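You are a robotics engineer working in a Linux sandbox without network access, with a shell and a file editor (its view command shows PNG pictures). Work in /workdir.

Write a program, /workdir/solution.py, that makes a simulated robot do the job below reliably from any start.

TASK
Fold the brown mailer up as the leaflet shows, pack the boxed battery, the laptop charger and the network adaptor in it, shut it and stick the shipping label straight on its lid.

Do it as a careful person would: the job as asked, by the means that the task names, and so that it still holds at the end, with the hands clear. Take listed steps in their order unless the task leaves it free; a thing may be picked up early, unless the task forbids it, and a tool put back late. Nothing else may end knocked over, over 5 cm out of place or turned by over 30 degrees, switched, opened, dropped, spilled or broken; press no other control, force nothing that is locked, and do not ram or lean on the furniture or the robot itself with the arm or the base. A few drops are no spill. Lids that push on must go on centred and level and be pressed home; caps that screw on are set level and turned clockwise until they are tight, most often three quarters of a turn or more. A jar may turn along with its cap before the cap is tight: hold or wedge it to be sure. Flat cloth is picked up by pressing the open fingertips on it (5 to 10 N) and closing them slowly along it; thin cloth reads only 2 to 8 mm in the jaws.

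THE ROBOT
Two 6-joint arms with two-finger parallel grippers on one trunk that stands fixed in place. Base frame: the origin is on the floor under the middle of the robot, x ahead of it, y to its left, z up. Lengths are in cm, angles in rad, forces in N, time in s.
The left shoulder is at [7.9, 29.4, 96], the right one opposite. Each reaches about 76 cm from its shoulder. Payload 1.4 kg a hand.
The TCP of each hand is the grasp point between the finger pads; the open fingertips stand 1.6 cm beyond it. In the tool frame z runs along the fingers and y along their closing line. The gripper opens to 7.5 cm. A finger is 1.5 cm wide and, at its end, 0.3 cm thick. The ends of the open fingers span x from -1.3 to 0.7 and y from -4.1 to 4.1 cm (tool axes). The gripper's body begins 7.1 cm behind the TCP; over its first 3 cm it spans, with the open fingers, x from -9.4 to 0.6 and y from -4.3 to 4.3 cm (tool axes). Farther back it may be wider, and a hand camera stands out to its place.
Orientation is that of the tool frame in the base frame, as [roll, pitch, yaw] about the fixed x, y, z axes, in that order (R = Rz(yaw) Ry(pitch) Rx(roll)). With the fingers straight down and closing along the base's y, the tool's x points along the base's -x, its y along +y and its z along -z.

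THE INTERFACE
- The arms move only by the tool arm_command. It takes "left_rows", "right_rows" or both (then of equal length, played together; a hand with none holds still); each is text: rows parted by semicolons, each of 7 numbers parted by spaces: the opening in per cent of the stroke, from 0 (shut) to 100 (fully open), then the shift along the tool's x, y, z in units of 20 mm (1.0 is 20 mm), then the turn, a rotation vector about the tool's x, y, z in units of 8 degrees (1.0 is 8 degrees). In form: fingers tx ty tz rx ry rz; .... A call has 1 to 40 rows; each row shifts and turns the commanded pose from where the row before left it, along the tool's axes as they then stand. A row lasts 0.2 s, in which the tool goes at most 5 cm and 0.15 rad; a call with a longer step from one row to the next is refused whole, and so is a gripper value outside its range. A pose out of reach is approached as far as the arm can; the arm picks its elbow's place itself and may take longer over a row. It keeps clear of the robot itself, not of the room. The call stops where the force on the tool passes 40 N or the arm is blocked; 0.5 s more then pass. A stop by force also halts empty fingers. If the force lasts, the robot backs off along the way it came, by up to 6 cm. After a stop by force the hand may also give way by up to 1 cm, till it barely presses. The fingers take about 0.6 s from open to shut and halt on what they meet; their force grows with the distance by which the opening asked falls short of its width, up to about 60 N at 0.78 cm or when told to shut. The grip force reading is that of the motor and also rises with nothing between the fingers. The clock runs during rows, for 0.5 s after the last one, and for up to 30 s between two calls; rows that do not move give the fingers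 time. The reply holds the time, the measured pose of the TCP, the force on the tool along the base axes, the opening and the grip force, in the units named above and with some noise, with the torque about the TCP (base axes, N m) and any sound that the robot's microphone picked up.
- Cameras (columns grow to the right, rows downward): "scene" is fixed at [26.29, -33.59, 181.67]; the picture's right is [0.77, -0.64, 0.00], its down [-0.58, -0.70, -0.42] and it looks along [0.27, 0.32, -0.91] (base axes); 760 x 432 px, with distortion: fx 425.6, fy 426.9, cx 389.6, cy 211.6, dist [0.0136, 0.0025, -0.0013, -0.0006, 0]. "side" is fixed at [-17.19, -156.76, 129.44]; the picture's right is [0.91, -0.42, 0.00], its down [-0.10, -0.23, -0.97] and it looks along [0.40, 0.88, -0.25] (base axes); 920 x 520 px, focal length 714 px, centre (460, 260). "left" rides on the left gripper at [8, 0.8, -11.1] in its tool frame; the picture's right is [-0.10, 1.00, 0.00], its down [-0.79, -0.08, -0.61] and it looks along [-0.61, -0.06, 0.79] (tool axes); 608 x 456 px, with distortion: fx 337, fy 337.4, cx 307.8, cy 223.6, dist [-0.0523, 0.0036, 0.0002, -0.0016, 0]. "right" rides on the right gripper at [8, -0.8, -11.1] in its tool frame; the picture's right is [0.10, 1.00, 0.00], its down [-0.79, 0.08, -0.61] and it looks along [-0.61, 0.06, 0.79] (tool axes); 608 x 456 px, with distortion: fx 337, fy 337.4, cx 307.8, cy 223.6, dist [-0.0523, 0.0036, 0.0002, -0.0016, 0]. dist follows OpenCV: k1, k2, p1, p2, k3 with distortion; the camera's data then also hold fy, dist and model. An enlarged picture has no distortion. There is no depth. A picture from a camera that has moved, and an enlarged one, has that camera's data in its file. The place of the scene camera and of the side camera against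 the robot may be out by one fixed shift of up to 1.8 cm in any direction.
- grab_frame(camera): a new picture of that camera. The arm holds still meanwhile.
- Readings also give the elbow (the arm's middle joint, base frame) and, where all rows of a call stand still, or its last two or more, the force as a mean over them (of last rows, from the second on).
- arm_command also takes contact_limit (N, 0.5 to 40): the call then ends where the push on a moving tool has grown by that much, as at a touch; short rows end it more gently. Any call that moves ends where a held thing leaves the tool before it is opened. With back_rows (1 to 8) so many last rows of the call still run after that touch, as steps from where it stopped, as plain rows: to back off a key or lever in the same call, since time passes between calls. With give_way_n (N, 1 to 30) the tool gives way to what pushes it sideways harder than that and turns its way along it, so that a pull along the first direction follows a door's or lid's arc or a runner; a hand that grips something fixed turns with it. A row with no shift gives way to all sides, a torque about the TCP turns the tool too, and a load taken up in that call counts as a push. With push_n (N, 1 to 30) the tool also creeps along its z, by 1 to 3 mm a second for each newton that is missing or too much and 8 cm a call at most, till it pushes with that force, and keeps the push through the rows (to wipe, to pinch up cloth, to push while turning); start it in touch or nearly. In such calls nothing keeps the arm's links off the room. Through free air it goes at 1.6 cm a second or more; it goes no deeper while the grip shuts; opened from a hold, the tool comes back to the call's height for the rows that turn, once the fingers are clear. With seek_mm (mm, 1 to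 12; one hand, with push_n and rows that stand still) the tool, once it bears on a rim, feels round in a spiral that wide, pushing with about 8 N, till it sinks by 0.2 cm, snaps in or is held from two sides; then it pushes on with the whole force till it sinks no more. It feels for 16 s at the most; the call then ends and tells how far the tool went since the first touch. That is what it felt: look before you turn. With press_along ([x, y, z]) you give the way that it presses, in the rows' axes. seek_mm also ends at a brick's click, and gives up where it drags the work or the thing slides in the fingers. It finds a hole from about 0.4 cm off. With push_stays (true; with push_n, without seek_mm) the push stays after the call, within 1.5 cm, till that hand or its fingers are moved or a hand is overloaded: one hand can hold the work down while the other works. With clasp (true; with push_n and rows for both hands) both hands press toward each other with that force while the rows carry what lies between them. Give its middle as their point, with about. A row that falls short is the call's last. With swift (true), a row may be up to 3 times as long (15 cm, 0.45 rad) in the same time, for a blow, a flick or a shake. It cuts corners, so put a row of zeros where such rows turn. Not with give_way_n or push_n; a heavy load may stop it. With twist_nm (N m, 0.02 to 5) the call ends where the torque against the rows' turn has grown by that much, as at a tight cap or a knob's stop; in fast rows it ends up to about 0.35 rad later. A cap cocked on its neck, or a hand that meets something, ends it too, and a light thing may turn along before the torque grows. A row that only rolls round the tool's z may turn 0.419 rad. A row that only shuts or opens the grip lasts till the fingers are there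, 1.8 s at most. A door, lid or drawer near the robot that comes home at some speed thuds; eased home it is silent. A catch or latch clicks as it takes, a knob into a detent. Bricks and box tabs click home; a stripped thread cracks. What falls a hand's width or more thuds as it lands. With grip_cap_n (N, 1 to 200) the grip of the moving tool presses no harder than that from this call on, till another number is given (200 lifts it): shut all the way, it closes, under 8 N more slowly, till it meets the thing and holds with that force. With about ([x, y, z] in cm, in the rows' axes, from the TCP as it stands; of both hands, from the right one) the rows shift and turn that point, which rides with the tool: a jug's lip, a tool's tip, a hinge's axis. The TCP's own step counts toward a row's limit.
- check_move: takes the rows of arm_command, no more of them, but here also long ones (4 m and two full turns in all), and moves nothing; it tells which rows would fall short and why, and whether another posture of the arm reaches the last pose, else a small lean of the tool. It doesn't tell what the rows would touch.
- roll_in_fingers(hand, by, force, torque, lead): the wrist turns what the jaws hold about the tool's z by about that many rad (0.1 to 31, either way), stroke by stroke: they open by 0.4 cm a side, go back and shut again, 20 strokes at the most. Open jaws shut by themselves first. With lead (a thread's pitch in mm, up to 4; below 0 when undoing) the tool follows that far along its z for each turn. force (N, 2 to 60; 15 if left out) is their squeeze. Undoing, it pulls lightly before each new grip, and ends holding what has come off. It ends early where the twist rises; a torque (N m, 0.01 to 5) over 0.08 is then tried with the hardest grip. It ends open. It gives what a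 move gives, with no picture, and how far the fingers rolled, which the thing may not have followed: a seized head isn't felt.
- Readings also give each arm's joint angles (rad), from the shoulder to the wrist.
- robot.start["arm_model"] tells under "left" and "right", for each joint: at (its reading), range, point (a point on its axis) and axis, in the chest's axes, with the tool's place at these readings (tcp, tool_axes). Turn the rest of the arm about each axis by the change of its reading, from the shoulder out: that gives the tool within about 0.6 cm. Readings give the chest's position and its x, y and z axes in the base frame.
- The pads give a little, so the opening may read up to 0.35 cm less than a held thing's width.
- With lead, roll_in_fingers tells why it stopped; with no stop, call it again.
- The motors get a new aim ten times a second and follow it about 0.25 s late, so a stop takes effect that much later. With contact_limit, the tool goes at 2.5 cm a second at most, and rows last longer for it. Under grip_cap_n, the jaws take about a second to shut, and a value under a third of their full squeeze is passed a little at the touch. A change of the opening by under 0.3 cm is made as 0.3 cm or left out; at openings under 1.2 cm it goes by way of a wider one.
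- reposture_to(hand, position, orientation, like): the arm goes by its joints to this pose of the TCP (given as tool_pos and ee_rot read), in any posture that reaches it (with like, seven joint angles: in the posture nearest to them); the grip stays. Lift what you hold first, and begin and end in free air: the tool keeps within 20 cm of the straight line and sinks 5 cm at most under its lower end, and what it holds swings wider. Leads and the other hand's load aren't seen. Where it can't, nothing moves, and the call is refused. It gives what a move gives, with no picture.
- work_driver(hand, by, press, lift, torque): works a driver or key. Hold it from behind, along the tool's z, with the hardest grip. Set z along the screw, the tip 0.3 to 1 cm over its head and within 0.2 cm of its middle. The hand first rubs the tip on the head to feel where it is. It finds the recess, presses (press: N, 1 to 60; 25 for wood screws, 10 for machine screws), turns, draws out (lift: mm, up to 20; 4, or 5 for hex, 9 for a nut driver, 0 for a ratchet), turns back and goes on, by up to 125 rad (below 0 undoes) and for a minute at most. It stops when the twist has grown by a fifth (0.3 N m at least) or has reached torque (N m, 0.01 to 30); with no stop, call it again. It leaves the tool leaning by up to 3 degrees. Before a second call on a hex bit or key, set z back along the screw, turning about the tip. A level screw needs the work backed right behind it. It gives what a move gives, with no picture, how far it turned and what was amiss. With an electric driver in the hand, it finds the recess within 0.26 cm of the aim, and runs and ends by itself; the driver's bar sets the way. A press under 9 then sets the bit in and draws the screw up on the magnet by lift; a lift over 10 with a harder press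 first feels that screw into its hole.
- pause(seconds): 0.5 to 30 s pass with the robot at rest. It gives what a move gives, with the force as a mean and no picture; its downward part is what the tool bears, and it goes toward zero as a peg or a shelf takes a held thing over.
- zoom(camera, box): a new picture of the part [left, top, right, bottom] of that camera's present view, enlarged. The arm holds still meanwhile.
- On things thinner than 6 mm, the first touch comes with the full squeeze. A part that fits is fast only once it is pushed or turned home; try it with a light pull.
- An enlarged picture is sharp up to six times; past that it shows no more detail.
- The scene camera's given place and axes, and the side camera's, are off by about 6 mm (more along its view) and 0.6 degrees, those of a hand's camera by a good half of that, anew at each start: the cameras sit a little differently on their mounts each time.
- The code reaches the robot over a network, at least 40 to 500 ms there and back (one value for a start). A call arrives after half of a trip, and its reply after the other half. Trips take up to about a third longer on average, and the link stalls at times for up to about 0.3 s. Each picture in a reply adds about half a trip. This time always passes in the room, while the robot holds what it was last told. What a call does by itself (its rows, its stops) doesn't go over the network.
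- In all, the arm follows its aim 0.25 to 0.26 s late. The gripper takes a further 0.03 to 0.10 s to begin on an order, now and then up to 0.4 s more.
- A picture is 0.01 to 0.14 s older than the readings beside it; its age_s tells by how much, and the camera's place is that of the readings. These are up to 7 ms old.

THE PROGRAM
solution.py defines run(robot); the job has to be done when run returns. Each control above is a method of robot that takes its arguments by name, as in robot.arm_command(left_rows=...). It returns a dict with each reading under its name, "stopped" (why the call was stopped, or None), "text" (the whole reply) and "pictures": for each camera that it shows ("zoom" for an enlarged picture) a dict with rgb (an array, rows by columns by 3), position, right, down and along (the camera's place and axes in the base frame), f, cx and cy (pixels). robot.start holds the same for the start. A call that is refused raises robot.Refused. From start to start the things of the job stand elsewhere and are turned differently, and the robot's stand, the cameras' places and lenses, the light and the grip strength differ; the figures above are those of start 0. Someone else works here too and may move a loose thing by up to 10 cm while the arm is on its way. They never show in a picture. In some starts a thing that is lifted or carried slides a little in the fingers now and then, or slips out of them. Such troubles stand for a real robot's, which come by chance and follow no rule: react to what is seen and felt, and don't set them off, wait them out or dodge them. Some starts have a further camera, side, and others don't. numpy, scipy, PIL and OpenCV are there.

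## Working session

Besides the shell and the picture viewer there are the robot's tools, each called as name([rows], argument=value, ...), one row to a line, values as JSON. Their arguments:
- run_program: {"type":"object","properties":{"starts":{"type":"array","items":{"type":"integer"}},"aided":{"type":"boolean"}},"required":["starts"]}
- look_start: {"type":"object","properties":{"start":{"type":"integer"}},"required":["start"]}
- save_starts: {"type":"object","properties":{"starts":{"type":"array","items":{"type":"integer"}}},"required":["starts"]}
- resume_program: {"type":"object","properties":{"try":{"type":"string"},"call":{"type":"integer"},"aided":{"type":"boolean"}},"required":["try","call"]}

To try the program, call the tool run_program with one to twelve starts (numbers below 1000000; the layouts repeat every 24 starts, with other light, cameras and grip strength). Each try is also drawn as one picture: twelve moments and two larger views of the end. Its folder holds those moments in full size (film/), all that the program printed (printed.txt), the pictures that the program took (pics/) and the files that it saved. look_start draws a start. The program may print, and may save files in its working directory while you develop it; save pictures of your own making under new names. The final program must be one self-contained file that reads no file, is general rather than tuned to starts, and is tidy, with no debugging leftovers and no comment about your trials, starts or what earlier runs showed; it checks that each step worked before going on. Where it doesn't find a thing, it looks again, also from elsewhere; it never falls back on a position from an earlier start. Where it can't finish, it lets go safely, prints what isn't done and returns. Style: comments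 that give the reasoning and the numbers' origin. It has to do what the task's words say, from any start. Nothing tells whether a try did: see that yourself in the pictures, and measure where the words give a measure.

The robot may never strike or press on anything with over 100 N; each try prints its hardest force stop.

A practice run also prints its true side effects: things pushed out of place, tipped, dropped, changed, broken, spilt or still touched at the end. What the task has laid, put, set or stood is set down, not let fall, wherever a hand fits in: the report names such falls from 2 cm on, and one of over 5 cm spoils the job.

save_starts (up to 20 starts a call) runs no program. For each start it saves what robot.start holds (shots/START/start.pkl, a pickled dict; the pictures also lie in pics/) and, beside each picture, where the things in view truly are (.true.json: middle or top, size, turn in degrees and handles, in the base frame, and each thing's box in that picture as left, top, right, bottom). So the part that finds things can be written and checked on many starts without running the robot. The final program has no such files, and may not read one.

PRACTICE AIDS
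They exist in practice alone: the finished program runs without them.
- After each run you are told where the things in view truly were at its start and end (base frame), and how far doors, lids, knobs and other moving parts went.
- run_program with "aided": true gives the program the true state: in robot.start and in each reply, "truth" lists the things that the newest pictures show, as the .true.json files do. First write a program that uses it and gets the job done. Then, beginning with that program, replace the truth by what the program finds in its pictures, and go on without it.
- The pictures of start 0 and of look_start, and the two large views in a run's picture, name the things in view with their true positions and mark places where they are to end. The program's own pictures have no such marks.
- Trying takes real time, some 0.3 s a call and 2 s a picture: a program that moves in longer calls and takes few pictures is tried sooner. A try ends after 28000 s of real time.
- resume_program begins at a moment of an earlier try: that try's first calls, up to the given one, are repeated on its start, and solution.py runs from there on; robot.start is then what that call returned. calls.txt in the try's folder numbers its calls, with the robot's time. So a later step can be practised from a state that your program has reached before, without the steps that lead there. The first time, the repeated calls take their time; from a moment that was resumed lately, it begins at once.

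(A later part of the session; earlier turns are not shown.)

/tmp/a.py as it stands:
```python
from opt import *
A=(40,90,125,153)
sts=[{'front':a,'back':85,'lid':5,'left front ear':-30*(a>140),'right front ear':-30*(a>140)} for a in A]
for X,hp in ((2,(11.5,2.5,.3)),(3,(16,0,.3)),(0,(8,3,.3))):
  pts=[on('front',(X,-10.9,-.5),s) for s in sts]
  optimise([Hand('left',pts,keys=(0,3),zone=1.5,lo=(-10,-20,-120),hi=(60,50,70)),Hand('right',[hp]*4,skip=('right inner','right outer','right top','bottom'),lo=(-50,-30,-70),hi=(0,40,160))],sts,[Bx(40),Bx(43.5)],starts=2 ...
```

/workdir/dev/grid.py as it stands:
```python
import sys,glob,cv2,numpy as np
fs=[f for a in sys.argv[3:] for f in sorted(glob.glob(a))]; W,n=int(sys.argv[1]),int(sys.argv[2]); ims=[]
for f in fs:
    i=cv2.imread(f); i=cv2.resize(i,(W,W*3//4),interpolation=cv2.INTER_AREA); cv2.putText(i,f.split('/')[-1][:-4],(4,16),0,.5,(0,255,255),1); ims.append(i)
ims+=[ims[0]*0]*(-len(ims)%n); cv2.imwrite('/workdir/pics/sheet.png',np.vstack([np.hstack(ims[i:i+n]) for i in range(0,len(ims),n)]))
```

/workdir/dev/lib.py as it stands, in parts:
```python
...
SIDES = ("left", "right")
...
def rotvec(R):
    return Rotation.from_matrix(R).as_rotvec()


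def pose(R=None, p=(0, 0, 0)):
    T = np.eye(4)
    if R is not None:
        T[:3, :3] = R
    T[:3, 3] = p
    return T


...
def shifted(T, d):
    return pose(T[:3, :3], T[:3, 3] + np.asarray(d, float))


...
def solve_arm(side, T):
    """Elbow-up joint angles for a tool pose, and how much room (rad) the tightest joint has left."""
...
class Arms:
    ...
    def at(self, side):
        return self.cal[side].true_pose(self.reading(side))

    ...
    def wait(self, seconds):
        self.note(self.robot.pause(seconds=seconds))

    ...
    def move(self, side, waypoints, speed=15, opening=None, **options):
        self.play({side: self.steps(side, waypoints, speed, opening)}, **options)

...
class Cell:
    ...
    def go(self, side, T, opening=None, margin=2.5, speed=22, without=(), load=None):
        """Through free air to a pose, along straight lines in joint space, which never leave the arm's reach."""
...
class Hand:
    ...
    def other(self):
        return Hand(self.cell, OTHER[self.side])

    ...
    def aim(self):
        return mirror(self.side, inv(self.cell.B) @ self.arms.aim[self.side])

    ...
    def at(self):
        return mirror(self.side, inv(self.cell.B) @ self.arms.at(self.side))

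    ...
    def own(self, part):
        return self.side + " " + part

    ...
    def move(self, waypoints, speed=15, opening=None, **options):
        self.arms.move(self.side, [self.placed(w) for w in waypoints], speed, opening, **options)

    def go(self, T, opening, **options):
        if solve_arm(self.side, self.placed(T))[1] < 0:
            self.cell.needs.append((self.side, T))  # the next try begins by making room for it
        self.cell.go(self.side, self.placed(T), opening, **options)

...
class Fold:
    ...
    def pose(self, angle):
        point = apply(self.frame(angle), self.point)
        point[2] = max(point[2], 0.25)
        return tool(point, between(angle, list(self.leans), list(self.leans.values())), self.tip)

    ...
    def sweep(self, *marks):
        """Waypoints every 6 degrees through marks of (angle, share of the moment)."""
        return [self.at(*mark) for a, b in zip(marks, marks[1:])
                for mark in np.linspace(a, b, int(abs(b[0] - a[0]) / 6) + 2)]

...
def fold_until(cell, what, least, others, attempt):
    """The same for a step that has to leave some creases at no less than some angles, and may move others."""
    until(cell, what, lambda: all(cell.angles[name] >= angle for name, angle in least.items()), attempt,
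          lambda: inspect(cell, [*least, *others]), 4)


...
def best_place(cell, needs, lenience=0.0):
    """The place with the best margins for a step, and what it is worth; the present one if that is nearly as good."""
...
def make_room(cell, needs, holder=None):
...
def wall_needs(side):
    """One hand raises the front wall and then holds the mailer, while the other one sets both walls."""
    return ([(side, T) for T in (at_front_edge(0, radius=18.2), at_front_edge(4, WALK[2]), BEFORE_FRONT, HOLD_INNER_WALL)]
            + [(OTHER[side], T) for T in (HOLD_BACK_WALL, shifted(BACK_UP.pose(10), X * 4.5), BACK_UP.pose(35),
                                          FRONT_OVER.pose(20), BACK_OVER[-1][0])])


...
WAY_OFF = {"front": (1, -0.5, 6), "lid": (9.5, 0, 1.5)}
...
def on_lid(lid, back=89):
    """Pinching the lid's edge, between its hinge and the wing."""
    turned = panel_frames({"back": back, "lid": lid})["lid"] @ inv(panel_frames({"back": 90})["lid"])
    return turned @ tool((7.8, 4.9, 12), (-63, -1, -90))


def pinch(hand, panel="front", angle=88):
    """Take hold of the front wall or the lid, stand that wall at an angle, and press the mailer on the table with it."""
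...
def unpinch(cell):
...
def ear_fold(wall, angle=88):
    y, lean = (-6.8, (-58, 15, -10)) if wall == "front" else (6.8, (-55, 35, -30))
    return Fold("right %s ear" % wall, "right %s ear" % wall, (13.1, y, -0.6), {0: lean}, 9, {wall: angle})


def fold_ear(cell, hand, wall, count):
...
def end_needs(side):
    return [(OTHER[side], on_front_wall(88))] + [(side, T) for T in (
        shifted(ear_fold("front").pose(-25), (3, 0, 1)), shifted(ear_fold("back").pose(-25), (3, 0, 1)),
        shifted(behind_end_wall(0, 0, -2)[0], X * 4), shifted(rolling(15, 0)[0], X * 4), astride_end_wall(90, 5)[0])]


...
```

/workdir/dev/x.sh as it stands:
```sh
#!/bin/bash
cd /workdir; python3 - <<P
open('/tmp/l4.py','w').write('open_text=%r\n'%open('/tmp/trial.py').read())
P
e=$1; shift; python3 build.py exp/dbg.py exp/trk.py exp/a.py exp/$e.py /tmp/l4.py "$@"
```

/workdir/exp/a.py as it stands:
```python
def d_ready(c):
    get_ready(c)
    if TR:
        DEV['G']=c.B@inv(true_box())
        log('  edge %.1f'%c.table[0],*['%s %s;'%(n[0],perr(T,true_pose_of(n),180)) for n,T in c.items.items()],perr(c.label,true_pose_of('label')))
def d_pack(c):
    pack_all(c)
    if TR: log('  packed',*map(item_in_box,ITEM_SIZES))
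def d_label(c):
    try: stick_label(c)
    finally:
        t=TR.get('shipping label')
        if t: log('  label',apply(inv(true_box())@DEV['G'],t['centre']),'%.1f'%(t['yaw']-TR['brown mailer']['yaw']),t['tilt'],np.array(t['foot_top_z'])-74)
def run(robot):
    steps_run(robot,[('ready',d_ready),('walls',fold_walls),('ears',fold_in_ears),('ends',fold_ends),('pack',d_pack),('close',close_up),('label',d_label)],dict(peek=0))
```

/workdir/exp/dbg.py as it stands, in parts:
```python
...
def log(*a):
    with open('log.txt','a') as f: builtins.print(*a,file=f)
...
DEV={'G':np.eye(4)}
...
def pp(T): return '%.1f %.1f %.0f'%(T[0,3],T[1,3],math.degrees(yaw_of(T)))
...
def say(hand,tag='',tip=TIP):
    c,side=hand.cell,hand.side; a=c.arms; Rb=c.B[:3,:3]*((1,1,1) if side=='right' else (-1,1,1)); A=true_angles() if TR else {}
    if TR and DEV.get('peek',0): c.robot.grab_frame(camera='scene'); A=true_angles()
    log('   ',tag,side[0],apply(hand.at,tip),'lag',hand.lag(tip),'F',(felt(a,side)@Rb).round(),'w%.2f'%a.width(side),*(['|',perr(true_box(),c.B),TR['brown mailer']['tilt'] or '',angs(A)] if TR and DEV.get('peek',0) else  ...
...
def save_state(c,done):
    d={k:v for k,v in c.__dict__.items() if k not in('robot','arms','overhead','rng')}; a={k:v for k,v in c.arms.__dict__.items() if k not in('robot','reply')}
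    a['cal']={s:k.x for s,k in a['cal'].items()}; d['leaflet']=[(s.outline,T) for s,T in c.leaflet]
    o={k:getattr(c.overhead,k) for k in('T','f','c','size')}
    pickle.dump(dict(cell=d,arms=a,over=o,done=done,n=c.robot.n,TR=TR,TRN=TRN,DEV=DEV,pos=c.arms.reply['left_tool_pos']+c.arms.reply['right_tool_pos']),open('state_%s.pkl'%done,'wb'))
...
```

```bash
cd /workdir; cat exp/r.py; cat > /tmp/trial.py <<'E'
hand = Hand(c, max(SIDES, key=lambda side: best_place(c, wall_needs(side))[1]))
make_room(c, wall_needs(hand.side))
log('done', pp(c.B))
E
dev/x.sh r 144.19:ready; cat src/30_motion.py
```

```text
def d_x(c): exec(open_text,dict(globals(),c=c))
STEPS_DEV=[('ready',d_ready),('walls',fold_walls),('ears',fold_in_ears),('ends',fold_ends),('pack',d_pack),('close',close_up),('label',d_label)]
def run(robot):
    done=next(iter(RESUME)).split(':')[1]
    steps_run(robot,[(done,None),('x',d_x)])
resume 144_start19 call 59


# ---------------------------------------------------------------------------
# Moving the arms. Their joints are springs, so a push is made by commanding
# each joint past its place by the torque wanted over its stiffness.
# ---------------------------------------------------------------------------
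STIFFNESS = np.array([80.0, 80.0, 80.0, 10.0, 10.0, 10.0])  # N m/rad, from the tool's give against the table
TIP = np.array([0.0, 0.0, 1.6])
STROKE = 0.075  # cm of opening for one per cent
NO_PUSH = np.zeros(6)
LEVERS = np.array([45.0, 45.0, 35.0, 22.0, 18.0, 12.0])  # about how many cm the hand goes for a radian of each joint


def jacobian(side, q):
    """Metres that the fingertips move, and hundredths of a radian that they turn, for a radian of each joint."""
    frames = chain(side, q)
    tip = apply(frames[-1], TIP)
    axes = np.array([F[:3, :3] @ axis for F, axis in zip(frames, JOINT_AXES)])
    return np.hstack([np.cross(axes, [tip - F[:3, 3] for F in frames[:6]]), axes]).T / 100


def wrench(T, force, point):
    """A force at a point of the tool, as a force at the fingertips and a moment (N cm)."""
    return np.concatenate([force, np.cross(T[:3, :3] @ (point - TIP), force)])


class Calibration:
    """How an arm truly stands: zero errors of its joints, a small tilt and shift of its foot,
    and the seat of its camera. The spreads follow the errors that the robot's description names."""
    SPREAD = np.array([rad(2)] * 6 + [rad(0.7)] * 2 + [0.7] * 3 + [rad(0.25)] * 3 + [0.2] * 3)

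    def __init__(self, side, x=np.zeros(17)):
        self.side, self.x, self.offsets = side, x, x[:6]
        self.foot = shifted(about(SHOULDER[side], [x[6], x[7], 0]), x[8:11])
        self.seat = pose(rot(x[11:14]), x[14:17])

    def true_pose(self, reading):
        return self.foot @ chain(self.side, solve_arm(self.side, reading)[0] + self.offsets)[-1]

    def camera_pose(self, reading, given):
        return self.true_pose(reading) @ inv(reading) @ given @ self.seat

    def solve(self, T):
        """Joint angles for a true pose, and the room that is left there and at the command for it."""
        q, room = solve_arm(self.side, T)
        return q, min(room, solve_arm(self.side, inv(self.foot) @ T)[1])

    def command(self, T, push):
        q = solve_arm(self.side, inv(self.foot) @ T)[0] - self.offsets
        if push.any():
            q = q + jacobian(self.side, q).T @ push / STIFFNESS
        return chain(self.side, np.clip(q, JOINT_LOW + 0.02, JOINT_HIGH - 0.02))[-1]


class Halted(Trouble):
    """The robot ended a move early."""


class Arms:
    """A waypoint is a true tool pose, or a tuple of that, a push (N; None for none) and perhaps an opening (%)."""

    def __init__(self, robot):
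        self.robot, self.reply, self.clicked = robot, robot.start, False
        self.astray = set()  # arms whose commanded pose is no longer known exactly
        self.cal = {s: Calibration(s) for s in SIDES}
        self.cmd = {s: self.reading(s) for s in SIDES}
        self.aim = dict(self.cmd)
        self.push = {s: NO_PUSH for s in SIDES}
        self.opening = {s: min(self.width(s) / STROKE, 100) for s in SIDES}

    def reading(self, side):
        R = Rotation.from_euler("xyz", self.reply[side + "_ee_rot"]).as_matrix()
        return pose(R, self.reply[side + "_tool_pos"])

    def at(self, side):
        return self.cal[side].true_pose(self.reading(side))

    def lag(self, side, tip=TIP):
        """From where a point of the tool is to where it should be."""
        return apply(self.aim[side], tip) - apply(self.at(side), tip)

    def width(self, side):
        return self.reply[side + "_gripper_width"]

    def calibrate(self, side, cal):
        self.cal[side] = cal
        self.aim[side] = cal.true_pose(self.cmd[side])

    def note(self, reply):
        self.reply = reply
        self.clicked |= bool(re.search("heard.*click", reply["text"]))

    def wait(self, seconds):
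        self.note(self.robot.pause(seconds=seconds))

    def anchor(self, side):
        """Rows are steps from the last command, which is unknown after a stop; this names an absolute pose again."""
        T = self.cmd[side] = self.reading(side)
        self.astray.discard(side)
        try:
            self.note(self.robot.reposture_to(hand=side, position=T[:3, 3].tolist(),
                                              orientation=Rotation.from_matrix(T[:3, :3]).as_euler("xyz").tolist()))
        except self.robot.Refused:
            pass

    def relax(self, side):
        self.anchor(side)
        self.aim[side], self.push[side] = self.cal[side].true_pose(self.cmd[side]), NO_PUSH

    def steps(self, side, waypoints, speed, opening=None):
        """Waypoints cut up into (pose, push, opening) for each row of 0.2 s."""
        out, A, F = [], self.aim[side], self.push[side]
        g = self.opening[side] if opening is None else opening
        for waypoint in waypoints:
            B, G, h = (*waypoint, g)[:3] if isinstance(waypoint, tuple) else (waypoint, None, g)
            G = NO_PUSH if G is None else np.concatenate([G, np.zeros(6 - len(G))])
            n = math.ceil(max(np.linalg.norm(B[:3, 3] - A[:3, 3]) / (speed * 0.2), np.linalg.norm((G - F)[:3]) / 2.5,
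                              np.linalg.norm(rotvec(A[:3, :3].T @ B[:3, :3])) / min(0.13, 0.03 + speed * 0.01),
                              abs(h - g) / 12, 1) - 1e-6)
            out += [(blend(A, B, t), F + (G - F) * t, g + (h - g) * t) for t in np.arange(1, n + 1) / n]
            A, F, g = B, G, h
        return out

    def send(self, todo, options):
        """One call with as many of the steps as fit; gives the number of the step that each row belongs to."""
        rows, owners = {s: [] for s in todo[0]}, []
        for side in self.astray.intersection(rows):
            self.anchor(side)
        for k, step in enumerate(todo):
            goals = {s: self.cal[s].command(T, push) for s, (T, push, _) in step.items()}
            # The interface takes 40 rows of up to 5 cm and 0.15 rad.
            n = math.ceil(max(max(np.linalg.norm(D[:3, 3]) / 4.5, np.linalg.norm(rotvec(D[:3, :3])) / 0.14, 1)
                              for D in (inv(self.cmd[s]) @ goal for s, goal in goals.items())))
            if owners and len(owners) + n > 40:
                break
            for s, goal in goals.items():
                for left in range(n, 0, -1):
                    D = inv(self.cmd[s]) @ blend(self.cmd[s], goal, 1 / left)
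                    row = [np.clip(step[s][2], 0, 100), *(D[:3, 3] / 2.0), *(rotvec(D[:3, :3]) / rad(8))]
                    rows[s].append(" ".join("%.5f" % v for v in row))
                    self.cmd[s] = self.cmd[s] @ D
                self.cmd[s] = goal
                self.aim[s], self.push[s], self.opening[s] = step[s]
            owners += [k] * n
        self.note(self.robot.arm_command(**{s + "_rows": ";".join(r) for s, r in rows.items()}, **options))
        return owners

    def play(self, plans, carrying=False, **options):
        todo = [{s: plan[min(k, len(plan) - 1)] for s, plan in plans.items()}
                for k in range(max(map(len, plans.values())))]
        while todo:
            owners = self.send(todo, options)
            # The robot trims rows that come near its own body. A little of that does no harm to the soft arm's work.
            trimmed = [float(cm) for cm in re.findall(r"short by ([\d.]+) cm", self.reply["text"])]
            self.astray.update(plans if trimmed else ())
            stopped = self.reply["stopped"] or ("a row fell short" if max(trimmed, default=0) > 1.5 else None)
            if not stopped:
                todo = todo[owners[-1] + 1:]
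            elif "left the tool" in stopped and not carrying:
                # The robot takes a panel that springs off a finger for a lost load. Both arms then stand
                # where they stopped, so the idle one has to take up its push again.
                row = re.search(r"row (\d+)", stopped)
                done = owners[min(int(row.group(1)), len(owners)) - 1 if row else -1]
                idle = {s: (self.aim[s], self.push[s], self.opening[s]) for s in SIDES}
                todo = [{**idle, **step} for step in todo[done:]]
                self.cmd = {s: self.reading(s) for s in SIDES}
            else:
                for s in SIDES:
                    self.relax(s)
                raise Halted(stopped)

    def move(self, side, waypoints, speed=15, opening=None, **options):
        self.play({side: self.steps(side, waypoints, speed, opening)}, **options)

    def move_both(self, waypoints_of, speed=15, opening=None):
        self.play({s: self.steps(s, waypoints_of(s), speed, opening) for s in SIDES})

    def set_opening(self, side, opening, rows=3, **options):
        self.move(side, [(self.aim[side], self.push[side])] * rows, opening=opening, **options)

    def settle(self, side, **options):
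        """Take out the arm's sag and the lag from its friction; gives the push that does it."""
        for _ in range(2):
            lag, J = self.lag(side), jacobian(side, solve_arm(side, self.aim[side])[0])[:3]
            give = 100 * J / STIFFNESS @ J.T + 0.1 * np.eye(3)  # cm/N, with a floor that keeps the push small
            if np.linalg.norm(lag) > 0.15:
                self.move(side, [(self.aim[side], self.push[side][:3] + np.linalg.solve(give, lag))] * 2, **options)
        return self.push[side][:3]

    def balls(self, side):
        """Where the arm is now."""
        return arm_balls(side, solve_arm(side, self.at(side))[0], hand_balls(side, self.width(side) / STROKE))
```

resume_program(try="144_start19", call=59, aided=true)

```text
start 19: the program ran to its end; ended at 277 s after 72 calls; force stops 0; side effects: none; picture: runs/151_start19/film.png
truly, at the start (base frame, cm): brown mailer middle [49.2, 0.9, 74.1], turned 122.0 degrees; boxed battery middle [58.3, 30.8, 74.8], turned -99.0 degrees; brown mailer inside top [48.9, 0.6, 74.3], turned 122.0 degrees; laptop charger middle [48.2, 28.4, 75.1], turned 51.0 degrees; network adaptor middle [44.7, -29.5, 74.8], turned 129.0 degrees; shipping label middle [59.6, -40.6, 81.5], turned -73.0 degrees; brown mailer right inner wall middle [37.5, 19.3, 74.1], turned to 0.0 degrees (shut 90.0, open 0.0); brown mailer right wall top middle [39.6, 16.0, 74.1], turned to 0.0 degrees (shut 90.0, open 0.0); brown mailer left lid wing middle [41.3, -18.2, 74.1], turned to 0.0 degrees (shut 90.0, open 0.0); brown mailer right outer wall middle [41.7, 12.7, 74.1], turned to -0.0 degrees (shut 90.0, open 0.0); brown mailer tuck flap middle [28.1, -12.5, 74.1], turned to -0.0 degrees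 (shut 90.0, open 0.0); brown mailer right front ear middle [49.8, 15.6, 74.1], turned to -0.0 degrees (shut 90.0, open 0.0); label feeder middle [63.9, -39.3, 77.7], turned -73.0 degrees
truly, at the end (base frame, cm): brown mailer middle [40.5, -2.8, 74.2], turned -87.0 degrees; boxed battery middle [58.3, 30.8, 74.8], turned -99.0 degrees; brown mailer inside top [40.9, -2.8, 74.3], turned -87.0 degrees; laptop charger middle [46.2, 39.2, 75.1], turned -45.0 degrees; network adaptor middle [44.4, -40.4, 74.8], turned 179.0 degrees; shipping label middle [59.6, -40.6, 81.5], turned -73.0 degrees; brown mailer right inner wall middle [41.8, -24.6, 74.2], turned to 0.1 degrees (shut 90.0, open 0.0); brown mailer left inner wall middle [39.3, 19.1, 74.2], turned to 0.0 degrees (shut 90.0, open 0.0); brown mailer right wall top middle [41.5, -20.7, 74.2], turned to 0.1 degrees (shut 90.0, open 0.0); brown mailer right front ear middle [32.8, -15.4, 74.2], turned to 0.1 degrees (shut 90.0, open 0.0); brown mailer left wall top middle [39.5, 15.2, 74.2], turned to 0.2 degrees (shut 90.0, open 0.0); brown mailer right outer wall middle [41.3, -16.8, 74.2], turned to -0.0 degrees (shut 90.0, open 0.0); brown mailer left front ear middle [31.4, 8.9, 74.2], turned to 0.5 degrees (shut 90.0, open 0.0); brown mailer left outer wall middle [39.7, 11.2, 74.2], turned to 0.0 degrees (shut 90.0, open 0.0); brown mailer right back ear middle [49.6, -14.4, 74.2], turned to 0.1 degrees (shut 90.0, open 0.0); brown mailer left back ear middle [48.2, 9.8, 74.2], turned to 0.1 degrees (shut 90.0, open 0.0)
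truly, parts that move: brown mailer right inner wall turns from 90 (shut) to 0 (open) degrees: 0 at the start, 0 to 0.1 on the way, 0.1 at the end; brown mailer right wall top turns from 90 (shut) to 0 (open) degrees: 0 at the start, 0 to 0.1 on the way, 0.1 at the end; brown mailer left lid wing turns from 90 (shut) to 0 (open) degrees: 0 at the start, 0 to 0.2 on the way, 0.2 at the end; brown mailer right outer wall turns from 90 (shut) to 0 (open) degrees: -0 at the start, -0 to 0.6 on the way, -0 at the end; brown mailer tuck flap turns from 90 (shut) to 0 (open) degrees: -0 at the start, -0 to -0 on the way, 0 at the end; brown mailer right front ear turns from 90 (shut) to 0 (open) degrees: -0 at the start, -0 to 0.1 on the way, 0.1 at the end; brown mailer lid turns from 90 (shut) to 0 (open) degrees: -0 at the start, -0 to -0 on the way, -0 at the end; brown mailer left back ear turns from 90 (shut) to 0 (open) degrees: 0 at the start, 0 to 0.2 on the way, 0.1 at the end
```

```bash
cd /workdir; cat runs/151_start19/log.txt
```

```text
   place 49.1 1.3 123 -> 40.5 -2.5 -89 2.8
   aside charger 47.9 28.4 51
   pick charger 1 est -0.2 0.1 0.2 true -0.3 0.0 0.6
    grip charger l [-23.9 -13.8   0.6] lag [-0.1 -0.   0.1] F [-0. -0.  0.] w4.41
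   place 49.1 1.3 123 -> 40.5 -2.5 -89 2.8
   aside adaptor 44.6 -29.0 131
   pick adaptor 1 est 0.0 0.1 0.5 true -0.2 -0.1 1.7
    grip adaptor r [-23.3  20.1   0.8] lag [ 0.1  0.  -0.1] F [ 0. -0. -0.] w2.54
   place 49.1 1.3 123 -> 40.5 -2.5 -89 2.8
   slide 19 26 20.1 [array([14.9, -5.6]), array([-9.7, 21.6])]
    down l [-16.5  -6.5  -0.4] lag [ 0.4 -0.2  0.5] F [ 0.  0. -4.] w0.00
    down r [-10.7  22.6  -0.2] lag [-0.3 -0.1  0.3] F [-0. -0. -5.] w0.00
      6 span -0.2 [0.6 0.1 0.3] [-1.8 -0.3  0.1]
      12 span -0.1 [0.7 0.5 0.3] [-2.2 -1.2  0.1]
      18 span -1.4 [-0.2  0.9  0.2] [ 0.6 -0.5 -0.1]
  see 106 moved -0.4 1.4 -0.7 
   place 43.8 -1.9 -167 -> 40.5 -2.5 -89 2.8
   slide 18 18 18.6 [array([-14.9,   5.6]), array([14.9, -5.6])]
    down l [15.8  6.6 -0.1] lag [0.2 0.2 0.2] F [ 0.  0. -6.] w0.00
    down r [16.2 -6.5 -0.2] lag [-0.2 -0.2  0.3] F [ 0. -0. -5.] w0.00
      5 span -2.5 [1.7 1.3 0.3] [-0.6  0.2  0.2]
  see 118 
   place 43.3 -2.1 -145 -> 40.5 -2.5 -89 2.8
   slide 14 14 14.8 [array([-14.9,  -5.6]), array([14.9,  5.6])]
    down l [15.7 -7.1 -0.4] lag [0.3 0.4 0.5] F [ 0. -0. -5.] w0.00
    down r [16.2  6.5 -0.2] lag [-0.2  0.2  0.3] F [ 0.  0. -4.] w0.00
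      6 span -0.5 [ 0.5 -0.1  0.4] [-1.9 -0.3  0.1]
      13 span -0.1 [ 0.9 -0.   0.3] [-0.4 -0.6  0.2]
  see 130 
   place 40.7 -2.2 -87 -> 40.7 -2.2 -87 1.5
done 40.7 -2.2 -87
== x n131 t277 p9 cpu13 40.7 -2.2 -87 
```

```bash
cd /workdir; grep -n "" runs/144_start22/log.txt | sed -n '/== ears/,$p' | cut -c1-200 | head -70; sed -n 495,506p runs/144_start22/calls.txt | cut -c1-260
```

```text
58:== ears n380 t861 p82 cpu46 38.8 7.6 -88 
59:    under r [23.8 -1.8  0.8] lag [-0.5 -0.2  0.2] F [-3.  0. -0.] w0.00
60:    apex r [ 9.6 -2.5 13.7] lag [ 0.   0.5 -0.6] F [-4.  2. -3.] w0.00
61:  see 398 moved -1.1 -0.5 0.5 b79 ro43
62:   place 38.3 8.7 -88 -> 40.5 0.0 -89 3.0
63:  see 401 
64:  see 414 f84
65:    under l [23.7 -2.   0.8] lag [-0.4  0.   0.2] F [-2.  1. -1.] w0.00
66:    apex l [ 9.8 -2.  13.3] lag [-0.1 -0.  -0.2] F [-3.  1. -2.] w0.00
67:  see 436 b77 lo43
68:    apex l [ 9.   4.  19.5] lag [-0.3 -0.2  0.3] F [-1. -1. -0.] w0.00
69:    up l [ 9.4  0.6 13.1] lag [-0.2  0.2  0.1] F [-3.  2. -2.] w0.00
70:    rolled l [9.4 1.7 5.8] lag [-0.4  0.7  0.6] F [ 0.  1. -2.] w7.49
71:    shut l [10.3  2.5  3.2] lag [-0.4 -0.  -0.6] F [-1.  3. -5.] w0.84
72:    453 heard: click
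73:    locked 28 l [10.5  1.7  1.2] lag [-0.6  0.8  1.1] F [  1.   3. -22.] w0.94
74:  see 466 b89 lo88
75:   place 40.2 -0.2 -90 -> 40.5 5.0 -96 2.9
76:  see 469 
77:  see 482 ERR 0.7 0.0 -0.5 f91
78:    up r [ 9.2  0.3 13.1] lag [0.  0.5 0. ] F [-3.  1. -1.] w0.00
79:    rolled r [9.4 1.8 5.8] lag [-0.4  0.6  0.6] F [ 0.  1. -2.] w7.49
80:    shut r [8.8 2.5 3.3] lag [ 1.2 -0.  -0.8] F [ 1.  2. -3.] w1.82
81:    shut r [8.8 2.7 2.7] lag [ 1.1 -0.2 -0.8] F [ 1.  1. -2.] w1.66
82:    shut r [9.2 2.8 2.6] lag [ 0.8 -0.3 -0.7] F [ 1.  1. -2.] w0.86
83:   STOP 501 stopped in row 1 (right hand): the force on the tool passed its limit at 65 N (the readings are from after the
84:   again lock the right wall stopped in row 1 (right hand): the force on the tool passed its limit at 65 N (the readings are from after the stop); the commanded pose is now the measured one
85:  see 516 moved 21.0 -4.6 -19.8 ERR -8.6 17.2 -47.3 tilt 52 T0/52 f90 b100/89 l0 ro43/88 rt-0/66 ri-0/85
86:   again look the mailer does not look as it should
87:  see 517 moved 7.9 -1.4 -24.1 ERR -4.4 10.2 -71.5 tilt 52 T-0/52 f74/89 b85 l-1 ro43/88 rt-0/66 ri-0/85
88:FAIL ends Trouble('the mailer does not look as it should')
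495 1110.4 s arm_command
496 1111.6 s arm_command
497 1112.8 s arm_command
498 1114.4 s arm_command
499 1115.4 s arm_command
500 1118.2 s arm_command
501 1119.0 s arm_command
502 1119.8 s reposture_to
503 1120.6 s reposture_to
504 1121.4 s arm_command
505 1122.8 s arm_command
506 1125.0 s arm_command
```

```bash
cd /workdir; cat runs/144_start15/log.txt | cut -c1-170 | sed -n '/== walls/,$p' | head -50; grep -n "feeder\|label" runs/144_start15/log.txt | head
```

```text
== walls n333 t759 p67 cpu48 43.6 5.8 -95 
   place 43.6 5.8 -95 -> 37.5 0.0 -103 2.9
   aside adaptor 32.9 -27.5 61
   pick adaptor 1 est -0.1 -0.0 0.4 true -0.1 -0.6 1.4
    grip adaptor r [34.3 -8.1  0.8] lag [-0.  -0.  -0.1] F [ 0.  0. -2.] w2.55
   place 43.6 5.8 -95 -> 37.5 0.0 -103 2.9
  see 357 
    apex l [ 7.5 -3.1  2.6] lag [ 0.5  0.7 -0.4] F [-1. -1. -1.] w0.00
  see 372 lfe85
  see 385 f82
    apex l [9.  4.8 3.6] lag [-1.  -2.2 -1.4] F [-4. -0. -2.] w0.00
  see 403 moved 0.5 0.5 7.2 lbe34/12
   place 38.6 -0.6 -95 -> 37.5 0.0 -103 2.9
  see 416 b87 l-2 lbe34/12
  see 423 lbe34/12
  see 436 f82 lbe34/12
    apex l [8.8 4.9 3.7] lag [-0.8 -2.2 -1.3] F [-4.  0. -1.] w0.00
  see 454 moved 0.7 0.2 7.7 lbe34/16
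   place 37.8 -0.7 -95 -> 37.5 0.0 -103 2.9
  see 467 b87 l-1 lbe34/16
  see 474 lbe34/16
  see 487 f82 lbe34/16
    apex l [9.  5.4 3.7] lag [-1.  -2.5 -1.1] F [-4.  0. -1.] w0.00
  see 505 moved 0.7 0.2 7.2 lbe34/20
   place 37.5 -0.9 -95 -> 37.5 0.0 -103 2.9
  see 518 b87 l-2
  see 525 
  see 538 f82
    apex l [9.2 5.7 3.5] lag [-1.1 -2.6 -0.8] F [-5.  0. -1.] w0.00
  see 556 moved 0.7 0.2 6.4 lbe31/22
FAIL ears Trouble('could not fold in the left back ear')
```

```bash
cd /workdir; ls runs/144_start15/pics | sed -n '60,100p' | tr '\n' ' '; echo; ls runs/144_start15/film runs/144_start22/film | tr '\n' ' '; grep -h "apex l \[[0-9. ]*  [45]\.\|apex r \[[0-9. ]*  [45]\." runs/144_start*/log.txt | head -20
```

```text
084_scene.png 089_left.json 089_left.png 093_left.json 093_left.png 109_scene.json 109_scene.png 110_zoom.json 110_zoom.png 111_zoom.json 111_zoom.png 114_scene.json 114_scene.png 115_zoom.json 115_zoom.png 116_zoom.json 116_zoom.png 119_scene.json 119_scene.png 122_zoom.json 122_zoom.png 126_left.json 126_left.png 130_left.json 130_left.png 141_zoom.json 141_zoom.png 145_zoom.json 145_zoom.png 158_zoom.json 158_zoom.png 162_zoom.json 162_zoom.png 175_zoom.json 175_zoom.png 178_zoom.json 178_zoom.png 193_zoom.json 193_zoom.png 197_zoom.json 197_zoom.png 
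runs/144_start15/film: 00_0s.png 01_38s.png 02_79s.png 03_127s.png 04_188s.png 05_301s.png 06_426s.png 07_592s.png 08_731s.png 09_909s.png 10_1067s.png 11_1289s.png  runs/144_start22/film: 00_0s.png 01_40s.png 02_77s.png 03_130s.png 04_184s.png 05_297s.png 06_417s.png 07_572s.png 08_672s.png 09_828s.png 10_969s.png 11_1152s.png     apex l [ 8.6  4.2 19.6] lag [ 0.1 -0.5  0.1] F [ 1. -2.  1.] w0.00
    apex l [ 8.8  4.  19.5] lag [-0.1 -0.3  0.2] F [ 1. -2.  0.] w0.00
    apex l [9.  4.8 3.6] lag [-1.  -2.2 -1.4] F [-4. -0. -2.] w0.00
    apex l [9.  5.4 3.7] lag [-1.  -2.5 -1.1] F [-4.  0. -1.] w0.00
    apex l [ 8.8  4.2 19.9] lag [-0.1 -0.4 -0.1] F [ 0. -2. -0.] w0.00
    apex l [ 9.   4.  19.5] lag [-0.3 -0.2  0.3] F [-1. -1. -0.] w0.00
```

```bash
cd /workdir; ls runs/144_start15/pics | grep png | tail -32 | tr '\n' ' '; grep -B2 -A1 "lbe\|rbe" runs/144_start1[0246]/log.txt | grep -v "^--" | cut -c1-150 | head -30
```

```text
452_left.png 455_left.png 461_zoom.png 464_left.png 468_right.png 477_zoom.png 482_zoom.png 485_left.png 489_right.png 502_zoom.png 505_left.png 508_left.png 514_zoom.png 517_left.png 522_right.png 530_zoom.png 535_zoom.png 538_left.png 542_right.png 555_zoom.png 558_left.png 561_left.png 567_zoom.png 570_left.png 575_right.png 583_zoom.png 588_zoom.png 591_left.png 595_right.png 608_zoom.png 611_left.png 614_left.png runs/144_start10/log.txt-  see 158 f42 b24 l3
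runs/144_start10/log.txt-    apex l [ 4.  -1.8  3.8] lag [-1.   1.7  0.6] F [ -2.  -7. -11.] w0.00
runs/144_start10/log.txt:  see 174 b84 l7/1 fl-7/0 lbe-9 rbe-17
runs/144_start10/log.txt-    apex l [-3.6 -0.3  3.6] lag [-0.4 -0.1  0.5] F [ 1.  6. -9.] w0.00
runs/144_start10/log.txt-  see 243 f85
runs/144_start10/log.txt-    apex l [7.7 2.8 2.7] lag [ 0.3 -0.2 -0.4] F [-0.  1. -0.] w0.00
runs/144_start10/log.txt:  see 261 lbe85
runs/144_start10/log.txt-  see 274 b82 l3
runs/144_start10/log.txt-    apex r [8.3 2.8 2.6] lag [-0.2 -0.2 -0.4] F [-4.  3. -2.] w0.00
runs/144_start10/log.txt:  see 292 rbe85
runs/144_start10/log.txt-  see 305 b85 l-0
runs/144_start12/log.txt-    apex l [ 4.1 -1.8  3.9] lag [-1.1  1.8  0.4] F [ -2.  -7. -12.] w0.00
runs/144_start12/log.txt-   SHORT 298 left hand out of reach, approached as far as the arm can: row 6 (row 6: joint 4 at its end (1 is at the shoulder
runs/144_start12/log.txt:  see 308 b84 l5 fl-2 lbe-9 rbe-17/-12
runs/144_start12/log.txt-    apex l [-3.8 -0.9  3.6] lag [-0.2  0.5  0.6] F [  0.   8. -10.] w0.00
runs/144_start12/log.txt-  see 398 f81
runs/144_start12/log.txt-    apex l [7.9 2.5 2.4] lag [ 0.2  0.  -0.2] F [-1.  2. -1.] w0.00
runs/144_start12/log.txt:  see 416 lbe90/84
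runs/144_start12/log.txt-  see 429 b84 l-1
runs/144_start12/log.txt-    apex r [8.3 2.7 2.2] lag [-0.2 -0.2  0.1] F [-3.  2. -0.] w0.00
runs/144_start12/log.txt:  see 447 rbe79
runs/144_start12/log.txt-  see 460 b83 l2
runs/144_start16/log.txt-  see 223 f43 b26 l3
runs/144_start16/log.txt-    apex r [ 4.  -1.4  4. ] lag [-1.   1.4  0.4] F [ -2.  -7. -12.] w0.00
runs/144_start16/log.txt:  see 239 b85 l2 fl-2 lbe-15 rbe-11
runs/144_start16/log.txt-    apex r [-3.4 -0.7  3.7] lag [-0.6  0.3  0.5] F [ -0.   8. -11.] w0.00
runs/144_start16/log.txt-  see 326 f84
runs/144_start16/log.txt-    apex l [8.1 3.  2.7] lag [-0.1 -0.4 -0.4] F [-3.  2. -1.] w0.00
runs/144_start16/log.txt:  see 344 lbe80
runs/144_start16/log.txt-   place 42.4 -2.8 -93 -> 39.0 7.5 -89 2.8
```

```bash
cd /workdir; ls runs/144_start15/pics | grep png | awk -F_ '$1>380 && $1<450' | tr '\n' ' '; python3 dev/grid.py 1500 3 $(ls runs/144_start15/pics/*.png | awk -F/ '{split($NF,a,"_"); if (a[1]>=400 && a[1]<=456) print}' | head -9)
```

```text
385_right.png 390_right.png 400_zoom.png 407_zoom.png 415_zoom.png 418_left.png 422_left.png 428_zoom.png 432_left.png 436_right.png 449_zoom.png 
```

View /workdir/pics/sheet.png

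```text
read_image /workdir/pics/sheet.png failed: ret.returncode=1, ret.stderr=b'convert: the picture is 4500x3375 pixels; each side may be at most 4096\n'
```

```bash
cd /workdir; python3 dev/grid.py 500 3 $(ls runs/144_start15/pics/*.png | awk -F/ '{split($NF,a,"_"); if (a[1]>=400 && a[1]<=456) print}' | head -9)
```

```text
(no output)
```

View /workdir/pics/sheet.png

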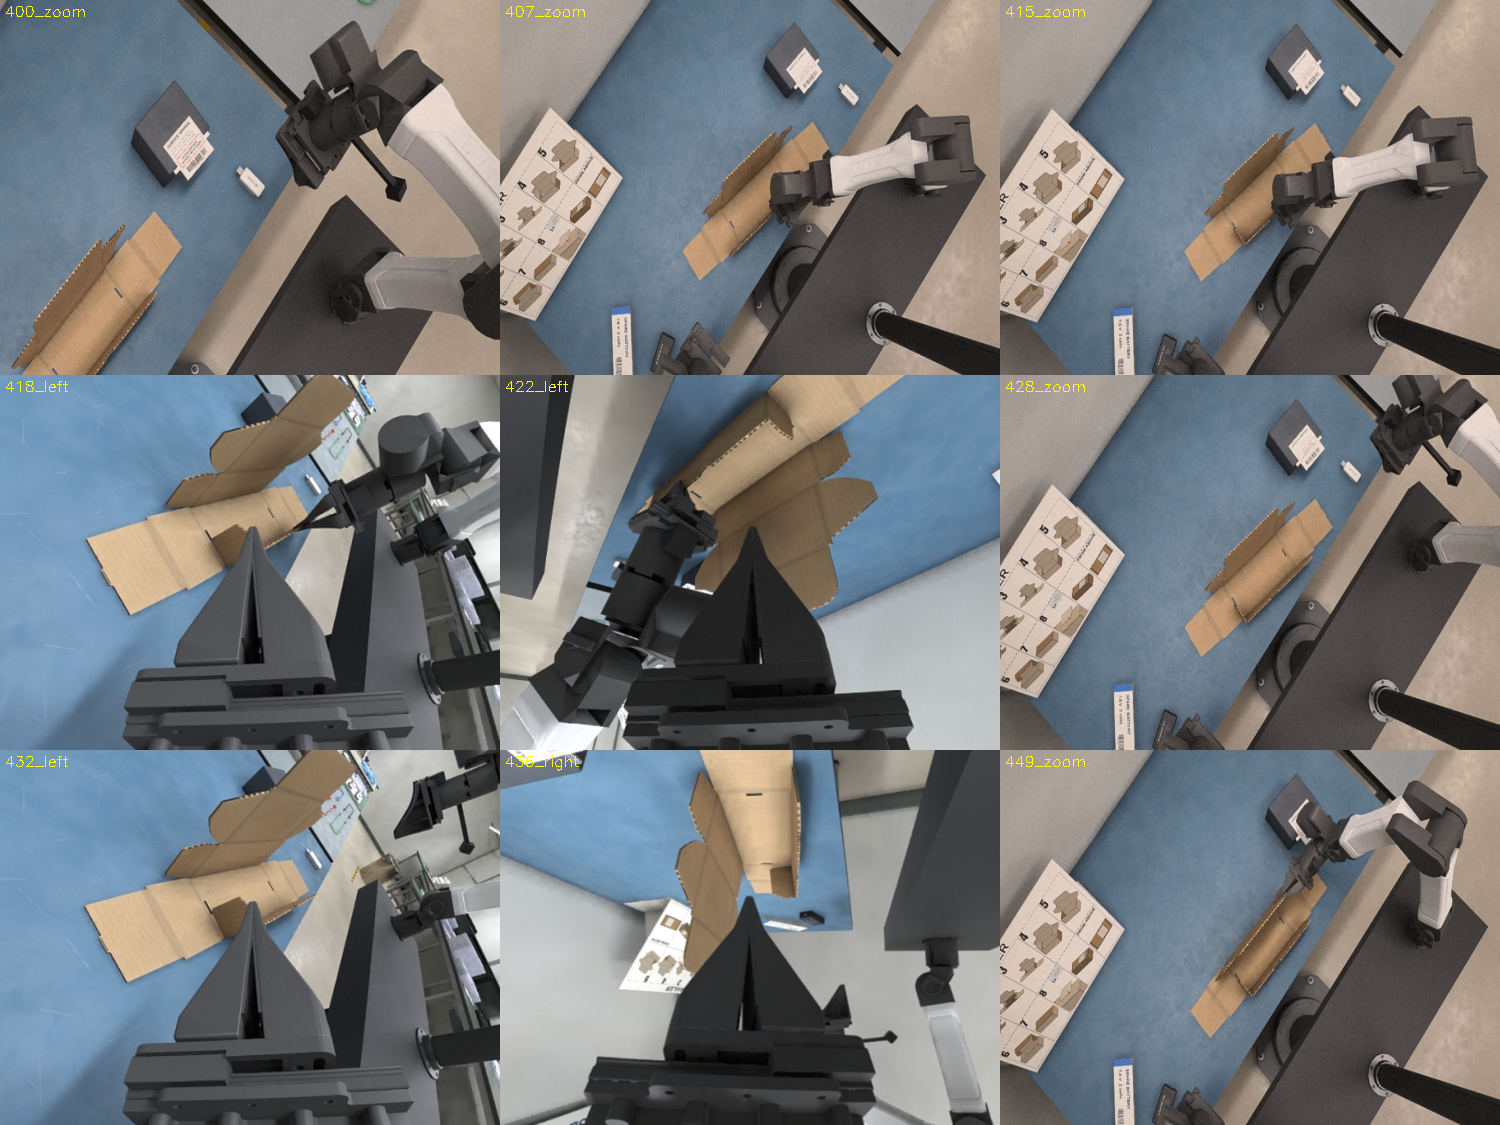

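```bash
cd /workdir; cat > /tmp/trial.py <<'E'
hand = Hand(c, 'left')
make_room(c, end_needs(hand.side) + [(hand.other.side, shifted(on_lid(0), WAY_OFF["lid"]))], hand.other.side)
fold_until(c, "ear", {hand.own("front ear"): 60}, [], lambda n: fold_ear(c, hand, "front", n))
unpinch(c)
c.arms.wait(.5); save_state(c,'pre'); log('pre', c.robot.n)
DEV['peek']=1
def both(tag):
    say(hand, tag); DEV['peek']=0; say(hand.other, '   '); DEV['peek']=1
    h=hand.other; log('        turn', np.degrees(rotvec(h.at[:3,:3]@h.aim[:3,:3].T)), 'room', solve_arm('right', c.arms.cmd['right'])[1], solve_arm('right', c.arms.cmd['right'])[0].round(2))
pinch(hand.other, 'lid', 85); both('pinched')
name='left back ear'
fold, first = ear_fold('back', c.angles['back']), min(c.angles[name] - 25, 45)
hand.go(shifted(fold.pose(first), (3, 0, 1)), 0, margin=1.5)
hand.move(fold.sweep((first, 0), (first + 45, 1)), 6); both('20')
for a,b in ((first+45,45),(45,70),(70,95),(95,138)):
    hand.move(fold.sweep((a,1),(b,1)),6); both(str(b))
E
dev/x.sh r 144.15:walls
```

```text
resume 144_start15 call 333
```

resume_program(try="144_start15", call=333, aided=true)

```text
start 15: the program ran to its end; ended at 1286 s after 316 calls; force stops 0; side effects: none; picture: runs/152_start15/film.png
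truly, at the start (base frame, cm): brown mailer middle [50.8, 15.6, 74.1], turned 54.0 degrees; boxed battery middle [54.6, 46.0, 74.8], turned 23.0 degrees; brown mailer inside top [50.4, 15.9, 74.3], turned 54.0 degrees; laptop charger middle [36.5, 45.6, 75.1], turned -72.0 degrees; network adaptor middle [31.9, -27.8, 74.8], turned 62.0 degrees; shipping label middle [45.5, -30.5, 81.5], turned -97.0 degrees; brown mailer lid middle [37.0, 25.5, 74.1], turned to -0.0 degrees (shut 90.0, open 0.0); brown mailer left lid wing middle [30.2, 15.7, 74.1], turned to 0.0 degrees (shut 90.0, open 0.0); brown mailer tuck flap middle [30.4, 30.1, 74.1], turned to -0.0 degrees (shut 90.0, open 0.0); brown mailer back wall middle [43.8, 20.6, 74.1], turned to -0.0 degrees (shut 90.0, open 0.0); brown mailer left back ear middle [36.9, 10.6, 74.1], turned to 0.0 degrees (shut 90.0, open 0.0); brown mailer left inner wall middle [38.0, -2.2, 74.1], turned to 0.0 degrees (shut 90.0, open 0.0); brown mailer left wall top middle [40.3, 1.0, 74.1], turned to 0.0 degrees (shut 90.0, open 0.0); brown mailer right lid wing middle [44.0, 35.1, 74.1], turned to 0.0 degrees (shut 90.0, open 0.0); brown mailer left outer wall middle [42.6, 4.2, 74.1], turned to -0.0 degrees (shut 90.0, open 0.0); brown mailer right back ear middle [51.0, 30.4, 74.1], turned to 0.0 degrees (shut 90.0, open 0.0)
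truly, at the end (base frame, cm): brown mailer middle [42.0, 6.6, 74.1], turned -73.0 degrees; boxed battery middle [47.3, 51.5, 74.8], turned 134.0 degrees; brown mailer inside top [42.3, 6.7, 74.3], turned -73.0 degrees; laptop charger middle [36.5, 45.6, 75.1], turned -72.0 degrees; network adaptor middle [32.0, -37.8, 74.8], turned 0.0 degrees; shipping label middle [45.5, -30.5, 81.5], turned -97.0 degrees; brown mailer left inner wall middle [35.4, 27.4, 74.2], turned to 0.0 degrees (shut 90.0, open 0.0); brown mailer left wall top middle [36.6, 23.7, 74.2], turned to -0.0 degrees (shut 90.0, open 0.0); brown mailer left outer wall middle [37.8, 19.9, 74.2], turned to 0.0 degrees (shut 90.0, open 0.0); label feeder middle [50.0, -31.0, 77.7], turned -97.0 degrees; brown mailer left front ear middle [30.3, 15.6, 74.2], turned to 0.0 degrees (shut 90.0, open 0.0); brown mailer left back ear middle [46.3, 20.7, 74.2], turned to 0.0 degrees (shut 90.0, open 0.0); brown mailer right front ear middle [37.6, -7.6, 74.2], turned to 0.0 degrees (shut 90.0, open 0.0); brown mailer right inner wall middle [48.5, -14.3, 74.2], turned to 0.1 degrees (shut 90.0, open 0.0); brown mailer left lid wing middle [54.5, 22.9, 74.2], turned to 0.1 degrees (shut 90.0, open 0.0); brown mailer right wall top middle [47.3, -10.6, 74.2], turned to -0.0 degrees (shut 90.0, open 0.0)
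truly, parts that move: brown mailer lid turns from 90 (shut) to 0 (open) degrees: -0 at the start, -0 to 0.1 on the way, -0 at the end; brown mailer left lid wing turns from 90 (shut) to 0 (open) degrees: 0 at the start, -0.1 to 0.1 on the way, 0.1 at the end; brown mailer tuck flap turns from 90 (shut) to 0 (open) degrees: -0 at the start, -0 to -0 on the way, 0 at the end; brown mailer back wall turns from 90 (shut) to 0 (open) degrees: -0 at the start, -0 to -0 on the way, 0 at the end; brown mailer left back ear turns from 90 (shut) to 0 (open) degrees: 0 at the start, 0 to 0 on the way, 0 at the end; brown mailer left inner wall turns from 90 (shut) to 0 (open) degrees: 0 at the start, 0 to 0 on the way, 0 at the end; brown mailer left wall top turns from 90 (shut) to 0 (open) degrees: 0 at the start, 0 to 0 on the way, -0 at the end; brown mailer right lid wing turns from 90 (shut) to 0 (open) degrees: 0 at the start, 0 to 0.1 on the way, 0.1 at the end
```

```bash
cd /workdir; cat runs/152_start15/log.txt | cut -c1-200
```

```text
   place 43.6 5.8 -95 -> 37.5 0.0 -103 2.9
   aside adaptor 32.9 -27.5 61
   pick adaptor 1 est -0.2 -0.0 0.2 true -0.1 -0.6 1.2
    grip adaptor r [34.4 -8.1  0.7] lag [-0.  0. -0.] F [ 0.  0. -1.] w2.55
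   place 43.6 5.8 -95 -> 37.5 0.0 -103 2.9
   again the front is not between the fingers
  see 369 moved -0.6 -0.9 23.6 f83/-0 b85/0 lbe-18/0
   place 42.7 6.5 -71 -> 37.5 0.0 -103 2.9
   again the front is not between the fingers
  see 389 f83/-0 b85/0 lbe-18/0
   place 42.7 6.4 -71 -> 37.5 0.0 -103 2.9
   again the front is not between the fingers
  see 409 f83/-0 b85/0 lbe-18/0
   place 42.7 6.4 -71 -> 37.5 0.0 -103 2.9
   again the front is not between the fingers
  see 429 f83/-0 b85/0 lbe-18/0
   place 42.7 6.4 -71 -> 37.5 0.0 -103 2.9
   again the front is not between the fingers
  see 449 f83/-0 b85/0 lbe-18/0
   place 42.7 6.4 -71 -> 37.5 0.0 -103 2.9
   again the front is not between the fingers
  see 469 f83/-0 b85/0 lbe-18/0
   place 42.7 6.4 -71 -> 37.5 0.0 -103 2.9
   again the front is not between the fingers
  see 489 f83/-0 b85/0 lbe-18/0
   place 42.7 6.4 -71 -> 37.5 0.0 -103 2.9
   again the front is not between the fingers
  see 509 f83/-0 b85/0 lbe-18/0
   place 42.7 6.4 -71 -> 37.5 0.0 -103 2.9
   again the front is not between the fingers
  see 529 f83/-0 b85/0 lbe-18/0
   place 42.7 6.4 -71 -> 37.5 0.0 -103 2.9
   again the front is not between the fingers
  see 549 f83/-0 b86/0 lbe-18/0
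   place 42.7 6.4 -71 -> 37.5 0.0 -103 2.9
   again the front is not between the fingers
  see 569 f83/-0 b86/0 lbe-18/0
   place 42.7 6.4 -71 -> 37.5 0.0 -103 2.9
   again the front is not between the fingers
  see 589 f83/-0 b86/0 lbe-18/0
   place 42.7 6.4 -71 -> 37.5 0.0 -103 2.9
   again the front is not between the fingers
  see 609 f83/-0 b86/0 lbe-18/0
   place 42.7 6.4 -71 -> 37.5 0.0 -103 2.9
   again the front is not between the fingers
  see 629 f83/-0 b86/0 lbe-18/0
   place 43.0 6.5 -72 -> 37.5 0.0 -103 2.9
   again the front is not between the fingers
  see 649 f83/-0 b86/0 lbe-18/0
FAIL x Trouble('could not make room for the hands')
```

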